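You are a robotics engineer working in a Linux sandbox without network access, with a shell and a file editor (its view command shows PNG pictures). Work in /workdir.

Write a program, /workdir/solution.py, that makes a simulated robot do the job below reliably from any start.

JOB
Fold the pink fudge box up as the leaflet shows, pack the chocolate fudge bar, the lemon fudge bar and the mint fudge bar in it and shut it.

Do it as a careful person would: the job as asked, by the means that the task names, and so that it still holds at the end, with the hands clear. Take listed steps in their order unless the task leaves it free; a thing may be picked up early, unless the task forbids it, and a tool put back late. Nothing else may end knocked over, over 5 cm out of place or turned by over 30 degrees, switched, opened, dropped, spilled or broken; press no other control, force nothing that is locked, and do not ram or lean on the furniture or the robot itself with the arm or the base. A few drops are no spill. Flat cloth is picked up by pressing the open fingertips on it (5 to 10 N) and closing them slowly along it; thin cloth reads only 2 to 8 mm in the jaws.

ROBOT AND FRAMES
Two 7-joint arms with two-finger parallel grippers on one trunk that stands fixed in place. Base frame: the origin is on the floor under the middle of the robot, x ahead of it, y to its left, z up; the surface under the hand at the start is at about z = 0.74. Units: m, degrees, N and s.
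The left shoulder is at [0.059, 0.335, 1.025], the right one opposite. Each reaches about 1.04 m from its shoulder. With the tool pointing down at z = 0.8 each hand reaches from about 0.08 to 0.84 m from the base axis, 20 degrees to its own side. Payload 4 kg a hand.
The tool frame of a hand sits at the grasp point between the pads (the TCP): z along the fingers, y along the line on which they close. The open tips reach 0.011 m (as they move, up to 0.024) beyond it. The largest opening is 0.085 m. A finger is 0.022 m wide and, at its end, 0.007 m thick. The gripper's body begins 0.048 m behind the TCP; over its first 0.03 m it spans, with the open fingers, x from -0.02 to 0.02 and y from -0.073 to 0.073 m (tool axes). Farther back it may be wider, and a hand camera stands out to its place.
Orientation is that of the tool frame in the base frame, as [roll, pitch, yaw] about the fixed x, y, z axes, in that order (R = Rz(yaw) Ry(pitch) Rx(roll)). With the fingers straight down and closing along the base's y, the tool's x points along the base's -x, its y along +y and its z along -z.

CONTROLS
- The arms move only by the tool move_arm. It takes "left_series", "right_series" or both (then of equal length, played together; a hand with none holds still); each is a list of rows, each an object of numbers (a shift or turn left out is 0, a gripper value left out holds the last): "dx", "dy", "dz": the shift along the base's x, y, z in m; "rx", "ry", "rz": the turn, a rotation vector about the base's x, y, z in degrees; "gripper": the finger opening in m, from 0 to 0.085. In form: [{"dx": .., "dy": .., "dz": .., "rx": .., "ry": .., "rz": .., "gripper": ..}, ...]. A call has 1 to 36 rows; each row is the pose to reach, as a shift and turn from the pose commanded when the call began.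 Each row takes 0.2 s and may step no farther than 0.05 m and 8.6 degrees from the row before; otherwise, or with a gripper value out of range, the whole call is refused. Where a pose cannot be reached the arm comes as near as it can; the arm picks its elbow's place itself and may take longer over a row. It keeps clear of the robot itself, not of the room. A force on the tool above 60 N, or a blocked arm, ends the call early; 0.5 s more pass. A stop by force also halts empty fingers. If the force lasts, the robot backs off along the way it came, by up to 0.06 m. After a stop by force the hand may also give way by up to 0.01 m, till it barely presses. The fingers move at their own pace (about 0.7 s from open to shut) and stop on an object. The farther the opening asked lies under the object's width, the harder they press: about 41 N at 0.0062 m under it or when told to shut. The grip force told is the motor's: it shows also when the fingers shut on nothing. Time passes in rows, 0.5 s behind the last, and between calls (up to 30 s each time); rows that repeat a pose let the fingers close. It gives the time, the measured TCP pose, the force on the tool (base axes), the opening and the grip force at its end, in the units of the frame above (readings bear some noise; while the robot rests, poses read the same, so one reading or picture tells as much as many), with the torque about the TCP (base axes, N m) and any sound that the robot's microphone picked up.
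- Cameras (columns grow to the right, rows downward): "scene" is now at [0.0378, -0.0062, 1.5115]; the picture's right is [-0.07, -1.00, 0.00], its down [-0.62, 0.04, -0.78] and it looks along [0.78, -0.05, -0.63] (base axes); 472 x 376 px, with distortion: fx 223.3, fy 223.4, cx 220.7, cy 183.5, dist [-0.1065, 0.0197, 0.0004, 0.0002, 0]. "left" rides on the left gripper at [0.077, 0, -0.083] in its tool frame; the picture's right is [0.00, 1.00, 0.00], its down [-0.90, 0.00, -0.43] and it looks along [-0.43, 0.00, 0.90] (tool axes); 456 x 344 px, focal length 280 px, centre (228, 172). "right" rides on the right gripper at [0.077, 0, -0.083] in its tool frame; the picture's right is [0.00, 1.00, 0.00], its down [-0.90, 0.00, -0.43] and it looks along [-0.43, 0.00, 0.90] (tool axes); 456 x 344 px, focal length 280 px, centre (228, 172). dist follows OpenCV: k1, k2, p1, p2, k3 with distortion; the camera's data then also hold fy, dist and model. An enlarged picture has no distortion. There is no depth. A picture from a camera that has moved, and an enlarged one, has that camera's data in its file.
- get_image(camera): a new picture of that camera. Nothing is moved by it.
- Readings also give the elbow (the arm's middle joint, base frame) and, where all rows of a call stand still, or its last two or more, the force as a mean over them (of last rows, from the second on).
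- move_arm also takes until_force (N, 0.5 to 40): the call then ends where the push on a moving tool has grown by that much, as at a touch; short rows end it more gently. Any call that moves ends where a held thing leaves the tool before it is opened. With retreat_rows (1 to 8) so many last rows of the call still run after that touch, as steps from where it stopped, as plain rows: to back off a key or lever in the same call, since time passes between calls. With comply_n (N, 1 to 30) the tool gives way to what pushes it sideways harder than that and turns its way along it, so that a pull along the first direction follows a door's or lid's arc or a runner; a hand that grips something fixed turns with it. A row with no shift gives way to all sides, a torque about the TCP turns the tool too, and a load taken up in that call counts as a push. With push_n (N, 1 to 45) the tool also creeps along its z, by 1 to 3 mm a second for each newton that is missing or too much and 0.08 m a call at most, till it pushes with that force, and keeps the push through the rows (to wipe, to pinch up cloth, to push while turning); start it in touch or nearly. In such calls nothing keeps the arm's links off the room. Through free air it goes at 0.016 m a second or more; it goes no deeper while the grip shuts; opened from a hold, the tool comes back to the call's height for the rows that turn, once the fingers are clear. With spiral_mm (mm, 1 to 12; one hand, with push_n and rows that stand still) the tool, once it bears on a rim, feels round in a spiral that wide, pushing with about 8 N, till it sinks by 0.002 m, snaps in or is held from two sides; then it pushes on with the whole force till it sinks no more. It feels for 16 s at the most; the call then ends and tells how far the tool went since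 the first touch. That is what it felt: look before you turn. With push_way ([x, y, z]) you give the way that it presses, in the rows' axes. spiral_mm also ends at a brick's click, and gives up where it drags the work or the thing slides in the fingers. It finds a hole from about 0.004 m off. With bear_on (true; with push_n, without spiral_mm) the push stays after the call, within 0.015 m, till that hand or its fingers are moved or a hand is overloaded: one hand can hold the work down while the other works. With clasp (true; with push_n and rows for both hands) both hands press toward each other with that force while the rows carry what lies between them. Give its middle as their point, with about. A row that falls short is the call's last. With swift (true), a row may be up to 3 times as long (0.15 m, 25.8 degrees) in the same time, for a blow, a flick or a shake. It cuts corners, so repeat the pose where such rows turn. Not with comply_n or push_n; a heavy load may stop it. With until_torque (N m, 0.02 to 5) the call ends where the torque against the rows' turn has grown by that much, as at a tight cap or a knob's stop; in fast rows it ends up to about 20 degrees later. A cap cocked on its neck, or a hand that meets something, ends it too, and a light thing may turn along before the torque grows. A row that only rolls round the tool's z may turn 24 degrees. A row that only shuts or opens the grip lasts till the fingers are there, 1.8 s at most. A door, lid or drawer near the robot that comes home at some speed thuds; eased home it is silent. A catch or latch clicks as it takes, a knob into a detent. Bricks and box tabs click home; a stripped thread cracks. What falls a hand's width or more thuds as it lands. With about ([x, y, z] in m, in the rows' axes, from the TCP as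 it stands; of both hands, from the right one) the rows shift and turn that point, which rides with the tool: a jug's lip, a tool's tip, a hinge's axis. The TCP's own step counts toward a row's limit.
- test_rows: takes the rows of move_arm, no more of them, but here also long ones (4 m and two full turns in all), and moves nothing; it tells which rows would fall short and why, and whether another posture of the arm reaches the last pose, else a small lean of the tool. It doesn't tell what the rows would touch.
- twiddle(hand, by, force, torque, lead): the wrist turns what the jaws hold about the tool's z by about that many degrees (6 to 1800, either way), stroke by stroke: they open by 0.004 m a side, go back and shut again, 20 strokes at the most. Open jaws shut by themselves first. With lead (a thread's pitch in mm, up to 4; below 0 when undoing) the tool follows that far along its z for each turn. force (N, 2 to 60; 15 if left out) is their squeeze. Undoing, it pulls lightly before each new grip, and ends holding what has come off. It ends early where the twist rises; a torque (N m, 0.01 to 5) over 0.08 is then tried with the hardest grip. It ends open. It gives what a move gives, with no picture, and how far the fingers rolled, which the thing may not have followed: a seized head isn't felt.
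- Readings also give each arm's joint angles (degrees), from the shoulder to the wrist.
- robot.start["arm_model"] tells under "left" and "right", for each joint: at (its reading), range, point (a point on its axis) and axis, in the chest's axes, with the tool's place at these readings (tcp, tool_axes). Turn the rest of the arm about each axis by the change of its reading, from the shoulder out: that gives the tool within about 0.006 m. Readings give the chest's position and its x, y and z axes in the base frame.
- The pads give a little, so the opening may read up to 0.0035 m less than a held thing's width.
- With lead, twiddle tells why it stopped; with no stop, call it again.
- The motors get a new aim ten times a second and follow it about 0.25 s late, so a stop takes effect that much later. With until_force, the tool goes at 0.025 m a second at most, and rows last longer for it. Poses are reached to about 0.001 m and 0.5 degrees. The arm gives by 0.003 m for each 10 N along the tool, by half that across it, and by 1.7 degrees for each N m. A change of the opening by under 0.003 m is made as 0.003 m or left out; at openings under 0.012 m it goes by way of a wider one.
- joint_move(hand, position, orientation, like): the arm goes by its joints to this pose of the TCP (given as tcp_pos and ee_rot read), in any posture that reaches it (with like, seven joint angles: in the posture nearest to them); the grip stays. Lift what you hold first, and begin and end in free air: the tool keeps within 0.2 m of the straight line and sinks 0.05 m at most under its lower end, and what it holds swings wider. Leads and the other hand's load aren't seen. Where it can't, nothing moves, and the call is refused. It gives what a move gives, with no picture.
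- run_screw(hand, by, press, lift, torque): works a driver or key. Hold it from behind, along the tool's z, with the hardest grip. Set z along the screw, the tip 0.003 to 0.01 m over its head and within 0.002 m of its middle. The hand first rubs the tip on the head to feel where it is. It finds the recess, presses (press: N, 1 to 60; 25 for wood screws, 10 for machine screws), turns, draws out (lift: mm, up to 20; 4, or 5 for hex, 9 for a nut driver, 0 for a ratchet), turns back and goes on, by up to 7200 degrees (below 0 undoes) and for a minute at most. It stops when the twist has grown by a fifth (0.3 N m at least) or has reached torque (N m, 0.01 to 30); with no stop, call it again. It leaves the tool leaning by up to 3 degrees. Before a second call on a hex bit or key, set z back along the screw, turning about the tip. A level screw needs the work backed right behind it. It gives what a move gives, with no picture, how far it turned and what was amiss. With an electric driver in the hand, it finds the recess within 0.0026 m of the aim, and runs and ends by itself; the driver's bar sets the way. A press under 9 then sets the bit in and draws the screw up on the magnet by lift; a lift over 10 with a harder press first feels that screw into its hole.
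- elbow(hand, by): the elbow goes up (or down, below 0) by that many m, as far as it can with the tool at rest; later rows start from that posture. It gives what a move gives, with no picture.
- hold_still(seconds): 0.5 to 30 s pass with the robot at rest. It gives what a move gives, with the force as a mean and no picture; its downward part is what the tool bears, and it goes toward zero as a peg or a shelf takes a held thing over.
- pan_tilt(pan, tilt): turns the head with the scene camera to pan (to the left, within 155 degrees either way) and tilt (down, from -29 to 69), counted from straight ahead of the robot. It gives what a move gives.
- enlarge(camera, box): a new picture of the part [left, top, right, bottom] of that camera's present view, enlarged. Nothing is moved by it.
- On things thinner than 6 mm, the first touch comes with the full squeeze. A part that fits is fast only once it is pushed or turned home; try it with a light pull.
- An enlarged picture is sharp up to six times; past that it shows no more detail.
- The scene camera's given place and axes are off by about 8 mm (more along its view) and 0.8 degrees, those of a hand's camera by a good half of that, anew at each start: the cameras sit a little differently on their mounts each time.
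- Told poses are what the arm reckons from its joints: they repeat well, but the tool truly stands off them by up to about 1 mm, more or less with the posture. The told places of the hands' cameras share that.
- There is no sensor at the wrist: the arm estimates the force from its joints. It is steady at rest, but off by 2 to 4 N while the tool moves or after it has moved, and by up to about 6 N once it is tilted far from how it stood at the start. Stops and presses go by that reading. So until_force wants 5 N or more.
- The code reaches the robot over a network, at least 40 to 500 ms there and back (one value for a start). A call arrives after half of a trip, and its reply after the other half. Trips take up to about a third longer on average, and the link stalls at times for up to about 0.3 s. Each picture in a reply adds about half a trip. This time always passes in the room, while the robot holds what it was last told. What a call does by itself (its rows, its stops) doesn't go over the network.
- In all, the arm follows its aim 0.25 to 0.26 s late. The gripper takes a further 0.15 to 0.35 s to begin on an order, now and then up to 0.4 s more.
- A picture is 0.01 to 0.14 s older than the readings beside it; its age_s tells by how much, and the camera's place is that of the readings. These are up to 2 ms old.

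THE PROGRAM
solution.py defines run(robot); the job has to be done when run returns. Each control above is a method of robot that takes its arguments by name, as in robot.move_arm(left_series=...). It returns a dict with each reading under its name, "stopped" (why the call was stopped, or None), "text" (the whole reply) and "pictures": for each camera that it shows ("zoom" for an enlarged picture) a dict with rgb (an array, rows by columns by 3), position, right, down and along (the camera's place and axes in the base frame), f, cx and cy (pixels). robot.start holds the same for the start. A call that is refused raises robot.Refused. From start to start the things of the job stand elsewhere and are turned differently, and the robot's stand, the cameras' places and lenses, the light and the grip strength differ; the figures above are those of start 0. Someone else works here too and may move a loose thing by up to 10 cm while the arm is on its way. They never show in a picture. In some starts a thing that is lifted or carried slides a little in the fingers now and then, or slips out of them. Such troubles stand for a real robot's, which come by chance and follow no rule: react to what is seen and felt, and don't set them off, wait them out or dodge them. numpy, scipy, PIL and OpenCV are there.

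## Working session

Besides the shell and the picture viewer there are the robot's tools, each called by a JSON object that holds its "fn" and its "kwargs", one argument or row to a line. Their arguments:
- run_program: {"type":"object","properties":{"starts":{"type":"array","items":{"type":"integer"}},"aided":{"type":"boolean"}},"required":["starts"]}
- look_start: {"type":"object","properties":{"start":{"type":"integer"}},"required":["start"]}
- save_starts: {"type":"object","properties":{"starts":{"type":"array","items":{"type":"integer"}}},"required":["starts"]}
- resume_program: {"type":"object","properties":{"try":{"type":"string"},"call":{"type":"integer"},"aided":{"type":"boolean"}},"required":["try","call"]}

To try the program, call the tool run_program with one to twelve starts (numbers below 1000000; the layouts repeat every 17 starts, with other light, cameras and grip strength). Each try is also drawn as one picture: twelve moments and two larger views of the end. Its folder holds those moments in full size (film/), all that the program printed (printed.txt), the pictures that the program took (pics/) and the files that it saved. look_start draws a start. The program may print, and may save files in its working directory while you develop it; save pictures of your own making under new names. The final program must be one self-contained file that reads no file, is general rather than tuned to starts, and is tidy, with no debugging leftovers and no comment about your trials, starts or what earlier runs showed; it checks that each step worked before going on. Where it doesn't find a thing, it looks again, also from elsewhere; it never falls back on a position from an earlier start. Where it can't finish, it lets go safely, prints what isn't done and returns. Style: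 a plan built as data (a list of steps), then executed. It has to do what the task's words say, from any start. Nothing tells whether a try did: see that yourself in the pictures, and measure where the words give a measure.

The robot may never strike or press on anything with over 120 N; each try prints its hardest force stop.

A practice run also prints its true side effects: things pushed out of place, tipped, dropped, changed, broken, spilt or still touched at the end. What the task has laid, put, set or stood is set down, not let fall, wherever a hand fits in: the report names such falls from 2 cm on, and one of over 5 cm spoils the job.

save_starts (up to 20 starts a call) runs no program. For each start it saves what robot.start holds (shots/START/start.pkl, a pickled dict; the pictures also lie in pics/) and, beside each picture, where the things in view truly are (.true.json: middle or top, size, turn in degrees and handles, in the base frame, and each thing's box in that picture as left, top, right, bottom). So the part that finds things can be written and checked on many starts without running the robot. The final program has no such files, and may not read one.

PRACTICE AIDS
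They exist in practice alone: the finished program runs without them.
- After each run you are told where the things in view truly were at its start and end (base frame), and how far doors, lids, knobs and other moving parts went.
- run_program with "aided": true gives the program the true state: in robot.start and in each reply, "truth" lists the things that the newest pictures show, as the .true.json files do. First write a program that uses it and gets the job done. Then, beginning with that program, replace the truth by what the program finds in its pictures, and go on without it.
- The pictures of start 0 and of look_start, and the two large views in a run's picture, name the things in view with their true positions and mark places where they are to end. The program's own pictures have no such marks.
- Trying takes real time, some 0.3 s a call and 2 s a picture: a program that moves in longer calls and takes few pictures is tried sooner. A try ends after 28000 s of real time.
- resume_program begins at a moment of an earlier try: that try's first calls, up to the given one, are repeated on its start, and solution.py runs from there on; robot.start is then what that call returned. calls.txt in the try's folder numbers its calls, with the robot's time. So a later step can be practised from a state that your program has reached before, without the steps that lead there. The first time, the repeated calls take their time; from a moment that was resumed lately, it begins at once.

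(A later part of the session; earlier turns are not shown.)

```bash
cd /workdir && cat src/e_table.py src/g_run.py dbg.py show.sh sh2.sh
```

```text
# ------------------------------------------------------------------ seeing the table and the bars

BAR = vec(0.105, 0.034, 0.026)
BAR_END = 0.027                     # the coloured part on either side of the label
FLAVOURS = {"chocolate": (-40, 26, 0.26, -3.0, -0.35),     # hue, its spread, strength, darkest, brightest
            "lemon": (-83, 22, 0.34, -0.9, 3.0),
            "mint": (-138, 30, 0.17, -0.7, 3.0)}
Bar = namedtuple("Bar", "at yaw score")


def lie_alike(bar, other, within):
    """Whether both ends of the bar lie within about this distance of the other's."""
    return bar is not None and max(np.linalg.norm(bar.at - other.at), abs(sin(bar.yaw - other.yaw)) * BAR[0] / 2) < within


def ramp(value, low, high):
    return np.clip((value - low) / (high - low), 0, 1)


def block(first, last, width, height=0.0):
    return np.array([(x, y, z) for x in (first, last) for y in (-width / 2, width / 2) for z in (0, height)])


class Overhead:
    """A view laid flat on the table."""

    def __init__(self, view, pitch):
        self.eye, self.plan = view.eye, Plan(pitch)
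        pixels = view.project(self.plan.points)
        self.seen = sample(view.clear, pixels) > 0.99
        self.pink = sample(view.pink, pixels)
        self.light = np.log(sample(cv2.GaussianBlur(view.rgb, (0, 0), 0.6), pixels) + 8)

    def shadow(self, points):
        """The outline in the grid of what the points' hull hides."""
        flat = self.eye + (points - self.eye) * ((TABLE - self.eye[2]) / (points[:, 2:] - self.eye[2]))
        return cv2.convexHull(self.plan.cell(flat).astype(np.float32))[:, 0]

    def hidden_by(self, box, margin):
        hidden = np.zeros(self.seen.shape, np.uint8)
        for outline in box.outlines(self.eye):
            fill(hidden, self.shadow(outline))
        return cv2.dilate(hidden, np.ones((2 * round(margin / self.plan.pitch) + 1,) * 2, np.uint8)) > 0

    def edge(self, box):
        """How far ahead the table's near edge is: where the dark floor ends."""
        x, y = self.plan.points[:, 0, 0], self.plan.points[0, :, 1]
        light = np.where(self.seen & ~self.hidden_by(box, 0.005), self.light[..., 1], np.nan)[:, np.abs(y) < 0.3]
        rises = np.ma.median(np.ma.masked_invalid(light[2:] - light[:-2]), axis=1).filled(0)
        return x[1 + np.argmax(rises * (x[1:-1] < box["x"]))]

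    def clutter(self, box, edge):
        """Where something stands on the table: it differs from its surroundings both along x and along y."""
        bare = self.seen & ~self.hidden_by(box, 0.005) & (self.plan.points[..., 0] > edge + 0.008)
        light, reach = np.where(bare[..., None], self.light, np.nan), round(0.1 / self.plan.pitch)
        odd = []
        for axis in (0, 1):
            padded = np.pad(light, [(reach * (k == axis),) * 2 for k in range(3)], constant_values=np.nan)
            around = np.sort(np.lib.stride_tricks.sliding_window_view(padded, 2 * reach + 1, axis)[..., ::2])
            usual = np.take_along_axis(around, np.isfinite(around).sum(-1, keepdims=True) // 2, -1)[..., 0]
            change = np.nan_to_num(light - usual)
            odd.append(np.abs(change[..., 1]) + 2 * np.ptp(change, axis=-1))
        found = (cv2.blur(np.minimum(*odd), (2, 2)) > 0.3) & bare
        return cv2.morphologyEx(found.astype(np.uint8), cv2.MORPH_OPEN, np.ones((2, 2), np.uint8)) > 0

    def likeness(self, flavour, edge):
        """From 0 to 1, how much each place has the colour of this bar's wrapper."""
        table = self.seen & (self.plan.points[..., 0] > edge)
        bare = table & (self.pink < 0.25) & (np.abs(self.plan.points[..., 0] - edge - 0.19) < 0.18)
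        red, green, blue = np.moveaxis(self.light - np.median(self.light[bare if bare.any() else table], axis=0), -1, 0)
        hue, spread, strength, darkest, brightest = FLAVOURS[flavour]
        off = np.abs(wrap(np.degrees(np.arctan2(blue - green, red - green)) - hue))
        return (table * ramp(off, spread + 10, spread - 10) * ramp(np.hypot(red - green, blue - green) / strength, 0.3, 0.7) *
                ramp(green, darkest - 0.1, darkest + 0.1) * ramp(green, brightest + 0.1, brightest - 0.1)).astype(np.float32)

    def find_bar(self, flavour, edge):
        """The bar that shows as two coloured ends with a label between them, or None."""
        like = self.likeness(flavour, edge)
        size = 2 * round(0.07 / self.plan.pitch) + 1

        def mean_over(image, yaw, *shape):
            kernel = np.zeros((size, size), np.float32)
            corners = (block(*shape) @ turn(Z, yaw).T)[:, 1::-1] / self.plan.pitch + size // 2
            fill(kernel, cv2.convexHull(corners.astype(np.float32))[:, 0])
            return cv2.filter2D(image, -1, kernel / kernel.sum())

        best, not_label = (0.3, None, 0), np.maximum(like, ramp(self.pink, 0.3, 0.7))
        for yaw in range(0, 180, 10):
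            ends = np.minimum(*(mean_over(like, way, 0.03, 0.05, 0.028) for way in (yaw, yaw + 180)))
            score = ends - mean_over(not_label, yaw, -0.015, 0.015, 0.025)
            best = max(best, (score.max(), np.unravel_index(score.argmax(), score.shape), yaw), key=lambda b: b[0])
        score, cell, yaw = best
        if cell is None:
            return None
        start = self.plan.points[cell] + (self.eye - self.plan.points[cell]) * BAR[2] / 2 / (self.eye[2] - TABLE)

        def cover(guess):
            inside = np.zeros(like.shape, np.uint8)
            for way in (0, 180):
                end = block(BAR[0] / 2 - BAR_END, BAR[0] / 2, *BAR[1:]) @ turn(Z, yaw + 10 * guess[2] + way).T
                fill(inside, self.shadow(end + vec(*(start[:2] + 0.01 * guess[:2]), TABLE)))
            return (self.seen * (0.45 - like))[inside > 0].sum()

        guess = minimize(cover, np.zeros(3), method="Nelder-Mead",
                         options={"initial_simplex": np.r_[-0.3 * np.ones((1, 3)), 0.6 * np.eye(3)], "maxfev": 70}).x
        return Bar(vec(*(start[:2] + 0.01 * guess[:2]), TABLE), yaw + 10 * guess[2], score)


# ------------------------------------------------------------------ the plan

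ATTEMPTS = 3
PLAN = [
    ("find the blank", Job.survey),
    ("make room for folding the tray", Job.place, TRAY_ROOM),
    ("fold the far side up", Job.fold_side, "far side"),
    ("fold the near side up", Job.fold_side, "near side"),
    ("turn the near front ear in", Job.fold_ear, "near front ear"),
    ("turn the far front ear in", Job.fold_ear, "far front ear"),
    ("turn the near back ear in", Job.fold_ear, "near back ear"),
    ("turn the far back ear in", Job.fold_ear, "far back ear"),
    ("fold the front wall up", Job.fold_end_wall, FRONT),
    ("roll the inner wall over and lock it", Job.roll_inner_wall),
    ("make room for folding the lid", Job.place, LID_ROOM),
    ("fold the back wall up", Job.fold_end_wall, BACK),
    ("fold the far wing in", Job.fold_wing, "far wing"),
    ("fold the near wing in", Job.fold_wing, "near wing"),
    ("fold the flap in", Job.fold_flap),
    ("pack the chocolate fudge bar", Job.pack, "chocolate", -0.026, -0.034, 5),
    ("pack the lemon fudge bar", Job.pack, "lemon", 0.022, -0.002, 0),
    ("pack the mint fudge bar", Job.pack, "mint", 0.05, 0.046, -5),
    ("raise the lid", Job.raise_lid),
    ("shut the lid", Job.shut),
]


def carry_out(job, title, action, *details):
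    """Try one step, clearing the hands away after each attempt that fails; tells whether it worked."""
    for _ in range(ATTEMPTS):
        try:
            action(job, *details)
            return True
        except (Trouble, job.hands.robot.Refused) as trouble:
            print(f"Could not {title}: {trouble}.")
            job.let_go()
    return False


def run(robot):
    job = Job(robot)
    for done, step in enumerate(PLAN):
        if not carry_out(job, *step):
            print("Not done:", "; ".join(title for title, *_ in PLAN[done:]) + ".")
            return
    print("The box is folded, packed and shut.")


# ---------------- development wrapper
import pickle, time, traceback, builtins
np.set_printoptions(precision=1,suppress=True,linewidth=200,legacy="1.25")
class D: n=0; T={}; log=[]; states={}; f=None; job=None; step=''; fresh={}
def dprint(*a):
    D.f.write(' '.join(map(str,a))+'\n'); D.f.flush()
def tangles(job):
    out={}
    near='right' if job.box is None or job.box.mirror==1 else 'left'
    for n,t in D.T.items():
        if 'now' in t and n.startswith('pink fudge box '):
            k=n[15:].replace('lid wing','wing').replace('lid flap','flap').replace(near,'near').replace('left','far').replace('right','far')
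            out[k]=t['now']
    return out
def ab(n): return n if n in('lid','flap') else ''.join(w[0] for w in n.split())+('' if n not in('far wing',) else 'g')
def tbox(job):
    t=D.T.get('pink fudge box')
    if not t: return None
    ta=tangles(job); c=vec(*t['centre'])-job.box['tipped']*job.box.axes[:,1]*BACK_Y*(1-cos(ta.get('back wall',25)))
    return Box({'x':c[0],'y':c[1],'yaw':job.box['yaw']+wrap(t['yaw']-job.box['yaw']),'tipped':job.box['tipped'],**ta},job.box.mirror)
def status(job):
    b=job.box and tbox(job)
    if not b: return ''
    s=f"err {job.box.local(b.origin)[:2]*1000} {b['yaw']-job.box['yaw']:.1f} "+' '.join(f'{ab(k)}={v:.0f}' for k,v in tangles(job).items() if abs(v)>1.5)
    for f in FLAVOURS:
        t=D.T.get(f+' fudge bar')
        if t and np.abs(b.local(vec(*t['centre']))[:2]).max()<.1: s+=f" {f[:2]}{(b.local(vec(*t['centre']))*1000).round()}/{wrap(t['yaw']-b['yaw'],180):.0f}/{t['tilt']}"
    return s
_call=Hands.call
def call(self,control,**a):
    r=_call(self,control,**a); D.n+=1
    for t in r.get('truth',[]): D.T[t['name']]=t; D.fresh[t['name']]=D.n
    if control in('move_arm','hold_still') and D.job and D.job.box:
        hs=[h for h in SIDE if h+'_series' in a] or D.last; D.last=hs; b=D.job.box
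        s=' '.join(f"{h[0]} {(b.local(self.tip(h))*1000).round()} g{self.pose(h).grip*1000:.0f}/{r[h+'_grip_force']:.0f} F{(vec(*r[h+'_force'])@b.axes).round()}" for h in hs)
        ex=' | '.join(l for l in r['text'].split('\n') if not l.startswith(('time_s','left_','right_','chest','head','left joints','right joints','stops so far')))
        dprint(f'   [{D.n}]',s,status(D.job),ex[:200])
    if control in('move_arm','joint_move'):
        D.j.write(f'{D.n} '+' '.join(f"{h[0]} {np.round(r[h+'_joint angles']).astype(int)} {np.round(r[h+'_tcp_pos'],2).tolist()}" for h in SIDE if h+'_series' in a or a.get('hand')==h)+'\n'); D.j.flush()
    return r
D.last=[]
Hands.call=call
_view=View.__init__
def vinit(self,picture,error,blockers=()):
    _view(self,picture,error,blockers)
    if D.f: D.log.append(dict(n=D.n,step=D.step,pic=picture,error=error,spheres=blockers,T=dict(D.T),fresh=dict(D.fresh),box=D.job.box and (D.job.box.values,D.job.box.mirror),edge=D.job.edge))
View.__init__=vinit
_look=Bench.look
def look(self,*folds):
    try: v=_look(self,*folds)
    except Trouble:
        dprint(f'  L[{D.n}] FAILED',status(self))
        if not(SOFT and tbox(self)): raise
        self.box=tbox(self); return None
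    su=v.support(self.box)[1]; ta=tangles(self)
    dprint(f'  L[{D.n}]',f'sup {len(su)} {su.mean():.2f}',' '.join(f'{k} {self.box[k]:.0f}/{ta.get(k,-99):.0f}' for k in folds),status(self))
    if SOFT and tbox(self):
        self.box=self.box.but({k:ta[k] for k in folds if k in ta})
        if self.edge and self.box.distance(tbox(self))>0.007: dprint('  L REPLACED'); self.box=self.box.but({k:tbox(self)[k] for k in PLACE})
    return v
Bench.look=look
_find=Overhead.find_bar
def find(self,flavour,edge):
    q=_find(self,flavour,edge); t=D.T.get(flavour+' fudge bar')
    dprint(f'  B[{D.n}]',flavour,q and (q.at[:2]*1000,round(q.score,2)),q and t and f"err {((q.at-t['centre'])[:2]*1000).round()} {wrap(q.yaw-t['yaw'],180):.0f}")
    return q
Overhead.find_bar=find
_grasp=Job.choose_grasp
def grasp(self,*a):
    g=_grasp(self,*a); dprint('  G',g); return g
Job.choose_grasp=grasp
_best=Bench.best_place
def best(self,room):
    g=_best(self,room); dprint('  P',[round(self.box[k],3) for k in PLACE],'->',[round(g[k],3) for k in PLACE],'edge',self.edge); return g
Bench.best_place=best
def print(*a): dprint('!!',*a); builtins.print(f'[{D.n}]',*a)
def run(robot):
    D.f=open('dbg.txt','w'); D.j=open('joints.txt','w'); first=0; job=Job(robot); D.job=job
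    if RESUME:
        import glob
        first=RESUME[1]; ss=[pickle.load(open(f,'rb')) for f in glob.glob(f'/workdir/runs/{RESUME[0]}*/states.pkl')]
        f=job.hands.call('get_image',camera='scene')['pictures']['scene']['f']
        s=min((s[first] for s in ss if first in s),key=lambda s:abs(s['overview']['f']-f))
        D.n,D.T=s['n']+1,s['T']; job.box=Box(*s['box']); job.errors,job.edge,job.holding=s['errors'],s['edge'],s['holding']
        job.overview=View(s['overview'],job.errors['scene']); job.hands.bearing=s['bearing']; job.hands.aim={h:Pose(*p) for h,p in s['aim'].items()}
        job.__dict__.update(s.get('more',{}))
    try:
        for k,step in list(enumerate(PLAN))[first:LAST]:
            if k: D.states[k]=dict(n=D.n,T=dict(D.T),box=(job.box.values,job.box.mirror),errors=dict(job.errors),edge=job.edge,holding=job.holding,overview=job.overview.picture,bearing=set(job.hands.bearing),aim={h:tuple(p) for h,p in job.hands.aim.items()},more={k:v for k,v in job.__dict__.items() if k in('packed','locked')})
            D.step=step[0]; dprint(f'S{k} [{D.n}] t={job.hands.reading["time_s"]:.0f}',step[0])
            if not carry_out(job,*step): print('GAVE UP at',k,step[0]); break
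        else: print('finished')
    except Exception:
        print(traceback.format_exc()[-700:])
    print(f't={job.hands.reading["time_s"]:.0f}',status(job))
    pickle.dump(D.states,open('states.pkl','wb')); pickle.dump(D.log,open('log.pkl','wb'))
#!/bin/bash
# show.sh RUNPREFIX [fromstep] [tostep]
d=$(ls -d /workdir/runs/$1* | tail -1)
awk -v a=${2:-0} -v b=${3:-99} '/^S[0-9]+ /{k=substr($1,2)+0} k>=a&&k<=b' $d/dbg.txt | grep -vE "^   \[[0-9]+\] . \[ *-?[0-9]+\. +-?[0-9]+\. +(14[0-9]|15[0-9]|2[0-9][0-9])\.\] g[0-9/]+ F[^!]*[0-9=] *$" | sed -E 's/ (nbe|fbe|nfe|ffe|ns|fs)=(8[4-9]|9[0-2])\b//g; s/\. +/ /g; s/\[ +/[/g; s/\.\]/]/g; s/ +/ /g; s/; the commanded pose.*//' | cut -c1-${W:-170}
#!/bin/bash
W=400 /workdir/show.sh "$@" | sed -E 's/ (nbe|fbe|nfe|ffe|ns|fs|iw|wt|fw)=(8[4-9]|9[0-4])\b//g; s/ (nw|fwg)=9[2-5]//g; s/ flap=5[3-7]//; s/ bw=2[2-7]//' | cut -c1-${W:-190}
```

```bash
cd /workdir && sed -n 1,330p src/f_job.py
```

```text
# ------------------------------------------------------------------ the work

FRONT, BACK = -1, 1                 # the ends of the box, and the hands that work there
HOVER = 0.08

# What the hands need round the box: areas (x from, x to, y from, y to) that have to be free,
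# and poses (ends whose hand may take it, fingertip, lean) that have to be in reach.
Room = namedtuple("Room", "areas poses")
TRAY_ROOM = Room([(-0.17, 0.14, -0.15, 0.15), (-0.08, 0.08, -0.23, 0.345), (-0.12, 0.12, 0.15, 0.3)],
                 [((FRONT, BACK), (-0.151, 0, HOVER), 0), ((FRONT,), (-0.128, -0.125, HOVER), -12),
                  ((BACK,), (-0.128, 0.125, HOVER), 12), ((FRONT,), (0, -0.06, HOVER), 15)])
LID_ROOM = Room([(-0.09, 0.09, -0.16, 0.19), (-0.155, 0.155, 0.19, 0.31), (-0.06, 0.06, 0.31, 0.4)],
                [((BACK,), (-0.138, 0.25, HOVER), 0), ((BACK,), (0.082, 0.025, 0.11), -10),
                 ((BACK,), (0.079, 0.133, 0.144), -30), ((BACK,), (0, -0.026, 0.12), 35),
                 ((FRONT,), (0, 0.21, 0.12), -35)])

# How the front wall stands with its top bent, when the inner wall has sprung back, and when that stays down.
BENT, SPRUNG, ROLLED = ({"front wall": wall, "wall top": top, "inner wall": inner}
                        for wall, top, inner in ((31, 46, 0), (52, 53, 63), (90, 90, 89)))


def ray(angle):
    """In the box's (y, z) plane: the direction at this angle from +y."""
    return vec(0, cos(angle), sin(angle))


def tool_pose(box, tip, lean, camera, grip):
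    """The fingertips at this place of the box frame, the tool leaning toward +y, its camera to the given side."""
    axes = tool_axes(box.axes @ -ray(90 - lean), box.axes @ camera)
    return Pose(box.world(tip) - axes[:, 2] * fingertips(grip), axes, grip)


def gripping(pose, grip):
    return pose._replace(grip=grip)


class Bench:
    """The robot at the table: what it knows of the box, and how it looks, holds and lets go."""

    def __init__(self, robot):
        self.hands = Hands(robot)
        self.errors = {camera: np.zeros(6) for camera in ("scene", *SIDE)}
        self.box = self.edge = self.overview = self.holding = None

    def hand(self, end):
        return "left" if self.box.axes[1, 1] * end > 0 else "right"

    def pose(self, tip, lean, camera=-X, grip=0.0):
        return tool_pose(self.box, tip, lean, camera, grip)

    def view(self, camera):
        picture = self.hands.call("get_image", camera=camera)["pictures"][camera]
        return View(picture, self.errors[camera], self.hands.spheres(camera))

    def close_up(self, points, margin=8):
        """The scene camera's view, enlarged round these points."""
        pixels, size = self.overview.project(np.asarray(points)), vec(*self.overview.rgb.shape[1::-1])
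        half = size * min(((np.ptp(pixels, axis=0) / 2 + margin) / size).max(), 0.5)
        middle = np.clip((pixels.min(0) + pixels.max(0)) / 2, half, size - half)
        part = [int(side) for side in np.r_[middle - half, middle + half]]
        picture = self.hands.call("enlarge", camera="scene", box=part)["pictures"]["zoom"]
        return View(picture, self.errors["scene"], self.hands.spheres("scene"))

    def table_view(self):
        return self.close_up([vec(x, y, TABLE) for x in (0.5, 0.9) for y in (-0.45, 0.45)])

    def box_view(self):
        return self.close_up(np.vstack(self.box.outlines(self.overview.eye)))

    def turn_head(self, pan):
        self.hands.call("pan_tilt", pan=pan, tilt=55)
        self.overview = self.view("scene")

    def look(self, *folds):
        """Measure where the box now lies, and how far the named panels are folded."""
        for again in (False, True):
            if again:
                wide = self.table_view()
                self.box = wide.fit(wide.search(self.box, self.box["yaw"] + np.arange(-45, 46, 5)))
            view = self.box_view()
            boxes = [view.fit(box) for box in (self.box, view.search(self.box, self.box["yaw"] + np.arange(-15, 16, 5)))]
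            box = max(boxes, key=view.score)
            for name in folds:
                box = view.scan(box, name)
            box = view.fit(box, PLACE + folds, (5, 3, 3))
            if view.trusts(box):
                self.box = box
                return view
        raise Trouble("the box is not seen as expected")

    def expect(self, name, usual, least):
        """Look whether a panel now stands as it should."""
        self.box = self.box.but({name: usual})
        self.look(name)
        if self.box[name] < least:
            raise Trouble(f"the {name} stands at {self.box[name]:.0f} degrees only")

    def look_which(self, *states):
        """Look in which of these states of folding the box is."""
        view = self.look()
        self.box = max((self.box.but(state) for state in states), key=view.score)

    def hover(self, poses):
        """Bring hands to the poses that poses() gives for the box, following the box if it is moved meanwhile."""
        for _ in range(3):
            before = self.box
            for hand, pose in poses().items():
                self.hands.come_down_to(hand, pose)
            self.look()
            if self.box.distance(before) < 0.01:
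                return
        raise Trouble("the box does not lie still")

    def hold(self, end, y, lean):
        """Keep the box pressed to the table at (0, y) with the closed fingers of this end's hand."""
        if self.holding == (end, y, lean):
            return
        self.clear_away()
        hand = self.hand(end)

        def pose(height):
            return self.pose((0, y, height), end * lean, end * Y)

        self.hover(lambda: {hand: pose(0.1)})
        self.hands.move(hand, [pose(0.018), pose(0.008)], step=0.02)
        self.hands.bear(hand, 32)
        self.box = self.box.but({"tipped": y > LID_Y})
        self.look(*["back wall"] if self.box["tipped"] else [])
        if np.linalg.norm(self.box.local(self.hands.tip(hand)) - vec(0, y, CARD)) > 0.02:
            raise Trouble("the holding hand is not where it should be")
        self.holding = (end, y, lean)

    def clear_away(self):
        self.holding = None
        for hand in sorted(SIDE, key=lambda hand: hand in self.hands.bearing):
            self.hands.park(hand)
        self.box = self.box and self.box.but({"tipped": False})

    def let_go(self):
        """Open whatever pinches the card, and take both hands out of the way."""
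        for hand in set(SIDE) - self.hands.bearing:
            pose = self.hands.pose(hand)
            if self.hands.holds(hand):
                self.hands.settle(hand)
                self.hands.move(hand, [gripping(pose, pose.grip + 0.012)] * 2)
        self.clear_away()

    def survey(self):
        """Find the blank, measure it from close by with a hand camera, and set the scene camera right by it."""
        self.clear_away()
        for pan in (0, 25, -25):
            self.turn_head(pan)
            box = self.overview.search(Box({"x": 0.55, "y": 0, "yaw": 0}, 1), np.arange(0, 360, 5))
            self.box = self.overview.fit(Box(box.values, -np.sign(cos(box["yaw"]))))
            if self.overview.trusts(self.box):
                break
        else:
            raise Trouble("no flat pink blank is seen")
        self.look()
        before, over = self.box, self.box.world((0, 0.05, 0.24))
        hand, views = "left" if over[1] > 0 else "right", []
        over = vec(min(over[0], 0.53), SIDE[hand] * max(abs(over[1]), 0.02), over[2])
        for roll in (-75, 0, 75):
            self.hands.travel(hand, Pose(over + 0.0008 * roll * Y, turn(Z, roll) @ DOWN, 0))
            views.append(self.view(hand))
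        self.hands.park(hand)
        scene = self.look()
        if self.box.distance(before) > 0.003:
            raise Trouble("the blank was moved while it was measured")
        box, self.errors[hand] = calibrate(self.box, views, (0.005, 0.5), move_box=True)
        if not all(view.trusts(box) for view in views):
            raise Trouble("the hand camera's pictures of the blank do not agree")
        self.box, self.errors["scene"] = calibrate(box, [scene], (0.008, 0.8), move_box=False)
        self.overview.correct(self.errors["scene"])
        self.edge = Overhead(self.overview, 0.005).edge(self.box)

    def best_place(self, room):
        """The nearest place with this room round it, square to the table's edge and with the near panels over that."""
        top = Overhead(self.table_view(), 0.004)
        apart = cv2.distanceTransform(np.uint8(~top.clutter(self.box, self.edge)), cv2.DIST_L2, 5) * top.plan.pitch
        crowded = (ramp(apart, 0.03, 0) ** 2).astype(np.float32)
        needed = np.array([(x, y, 0) for x0, x1, y0, y1 in room.areas for x in span(x0, x1, 0.01) for y in span(y0, y1, 0.01)])

        def cost(box):
            crowding = sum(weight * sample(crowded, top.plan.cell(self.box.toward(box, part).world(needed))).sum()
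                           for part, weight in ((1, 1), (0.5, 0.2)))
            stretches = [min(self.hands.stretch(self.hand(end), tool_pose(box, tip, lean, -X, 0)) for end in ends)
                         for ends, tip, lean in room.poses]
            return crowding + 300 * np.maximum(np.array(stretches) - REACH + 0.02, 0).sum() + 10 * abs(box["y"] - self.box["y"])

        square = {"x": self.edge + 0.093, "yaw": 180 * round(self.box["yaw"] / 180)}
        return min((self.box.but({**square, "y": self.box["y"] + y}) for y in span(-0.25, 0.25, 0.01)), key=cost)

    def place(self, room):
        """Draw the box, with one hand on its floor and one on its lid, to where there is this room."""
        self.clear_away()
        self.look()
        goal = self.best_place(room)

        spots = {end: y * Y for end, y in ((FRONT, 0 if self.box["front wall"] else TOP_Y), (BACK, 0.28))}

        def poses(box, heights):
            return {self.hand(end): tool_pose(box, spot + height * Z, 0, end * Y, 0)
                    for (end, spot), height in zip(spots.items(), np.broadcast_to(heights, 2))}

        def there():
            return self.box.distance(goal) < 0.015 and np.abs(self.box.local(goal.world([0 * Y, 0.25 * Y]))[:, 0]).max() < 0.006

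        for _ in range(5):
            if there():
                return
            self.hover(lambda: poses(self.box, HOVER))
            ways = np.array([goal.world(spot) - self.box.world(spot) for spot in spots.values()])
            far = np.linalg.norm(ways, axis=1).max()
            pressed = (0.003 * ways[:, 0] - 0.007 * np.linalg.norm(ways, axis=1)) / far    # harder where it has to pull far
            path = [self.box.toward(goal, part) for part in span(0, 1 + 0.004 / far, 0.012 / far)]
            self.hands.move_together([poses(self.box, 0.015)] * 2)
            self.hands.move_together([poses(box, pressed) for box in path[:1] + path + path[-1:]], step=0.015)
            self.hands.move_together([poses(goal, 0.015), poses(goal, HOVER)], step=0.02)
            self.box = goal
            self.look()
        raise Trouble("the box does not follow the hands")


class Job(Bench):
    """The steps of folding, packing and shutting."""

    def sweep(self, hand, name, along, length, most, seconds, camera=-X):
        """Fold a panel over with the side of the fingers, which lifts it by pressing against its edge."""
        outward = np.cross(Z, PANELS[name].axis)
        crease = PANELS[name].crease + along * np.abs(PANELS[name].axis)
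        rim = self.box.world(crease + length * outward)
        bottom = -0.005 if rim[0] < self.edge - 0.015 else -0.001
        sag = 0.35 * unit(self.hands.shoulder[hand] - rim) @ self.box.axes @ outward   # the arm sinks as it pushes outward
        start = self.box[name] if self.box[name] > 12 else 0
        centre, press = 0.0, 0.011

        def pose(out, height):
            return self.pose(crease + (out + HALF_FINGER) * outward + height * Z, 0, camera, 0.02)

        def arc(angle):
            radius = length - np.interp(angle, (0, 12, 30, 70), (press, press + 0.003, press + 0.003, 0.009))
            low = np.interp(angle, (30, 70), (bottom + sag * press, -0.0015))
            return pose(centre + radius * cos(angle), low + radius * sin(angle))

        out, low = length * cos(start), bottom + (length - press) * sin(start)
        self.hands.come_down_to(hand, self.hands.in_reach(hand, pose(out + 0.008, HOVER)))
        self.hands.move(hand, [pose(out + 0.008, low + 0.02), pose(out + 0.008, low), pose(out + 0.008, low), pose(out, low)])
        for probe in range(0 if start else 4):
            self.hands.move(hand, [arc(0)] * 2, step=0.004)
            given = (self.box.local(self.hands.tip(hand)) - crease) @ outward - HALF_FINGER - (centre + length - press)
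            if given > press - 0.002:
                centre += given - press
                break
            if probe == 3:
                raise Trouble(f"the edge of the {name} is not felt")
            centre -= 1.5 * (press - given)
        self.hands.move(hand, [arc(angle) for angle in span(start, most, 6)])
        self.hands.wait(seconds)
        self.hands.move(hand, [arc(angle) for angle in span(most, 0.45 * most, 14)] + [pose(0.045, 0.04), pose(0.045, HOVER)])
        self.hands.park(hand)

    def fold_side(self, name):
        end = min((FRONT, BACK), key=lambda end: self.hands.stretch(self.hand(end), self.pose((-0.15, 0, 0), 0)))
        self.hold(-end, -0.02 * end, 35)
        self.sweep(self.hand(end), name, 0.02 * end, WALL, 150, 8)
        self.box = self.box.but({ear: -10 for ear, panel in PANELS.items() if panel.parent == name})
        self.expect(name, 86, 74)

    def fold_ear(self, name):
        """Turn an ear in, with the closed fingers going round its crease."""
        side, end = np.sign(PANELS[name].corners[0, :2])
        self.hold(-end, -0.02 * end, 25)
        hand = self.hand(end)

        def pose(x, y, height):
            return self.pose((side * x, end * y, height), 12 * end)

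        def peg(angle, height=0.018):
            off = CARD / 2 + HALF_FINGER * abs(cos(angle)) + 0.007 * sin(angle)
            return pose(SIDE_X - 0.042 * sin(angle) + off * cos(angle), EAR_Y + 0.042 * cos(angle) + off * sin(angle), height)

        self.hands.come_down_to(hand, pose(0.128, 0.125, HOVER))
        self.hands.move(hand, [pose(0.128, 0.125, 0.018)] + [peg(angle) for angle in span(0, 152, 9.5)])
        self.hands.wait(6)
        self.hands.move(hand, [peg(angle) for angle in span(152, 70, 14)] + [peg(70, HOVER)])
        self.hands.park(hand)
        self.expect(name, 90, 65)

    def swing(self, end, tip, lean, camera, crease, angles, seconds):
        """Pinch an upright panel at tip and swing it about the crease along x to the first angle and back to the second."""
        self.clear_away()
        hand, (most, last) = self.hand(end), angles

        def pose(angle, grip, up=0.0):
            place = vec(0, crease, CARD / 2) + turn(X, angle) @ (tip - vec(0, crease, CARD / 2))
            place[2] += up + 0.002 * min(abs(angle) / 10, 1)
            return gripping(self.pose(place, lean - angle, turn(X, angle) @ camera), grip)

        self.hover(lambda: {hand: pose(0, 0.04, 0.07)})
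        self.hands.move(hand, [pose(0, 0.04, 0.04)])
        if self.hands.move(hand, [pose(0, 0.04)], until_force=9):
            raise Trouble("the fingers met something on their way down")
        self.hands.move(hand, [pose(0, 0.04), pose(0, 0), pose(0, 0)])
        if not 0.001 < self.hands.pose(hand).grip < 0.008:
            raise Trouble("the fingers did not get the card")
        self.hands.move(hand, [pose(angle, 0) for angle in span(0, most, 5)])
        self.hands.wait(seconds)
        self.hands.move(hand, [pose(angle, 0) for angle in span(most, last, 5)] +
                        [pose(last, 0), pose(last, 0.04), pose(last, 0.04), pose(last, 0.04, 0.09)])
        self.hands.park(hand)

    def fold_end_wall(self, end):
        """Tip the tray over one end, so that the table folds that wall."""
        name, crease, usual = ("front wall", FRONT_Y, 39) if end == FRONT else ("back wall", BACK_Y, 27)
        self.swing(end, vec(SIDE_X + 0.001, 0.025 * end, 0.02), -10 * end, -end * Y, crease, (-75 * end, 0), 5)
        self.expect(name, usual, usual - 14)

    def bend_wall_top(self, hand):
        """Pinch the inner wall and the narrow wall top together, and bend both over at the front wall's upper crease."""
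        wall = self.box["front wall"]

        def pose(top, grip, back=0.0):
            lowered = wall - 0.2 * top
            tip = vec(0, FRONT_Y, CARD / 2) + 0.0511 * ray(180 - lowered) + (0.0025 + back) * ray(180 - lowered - top)
            return gripping(self.pose(tip, lowered + top - 90), grip)

        self.hands.come_down_to(hand, pose(0, 0.03, 0.075))
```

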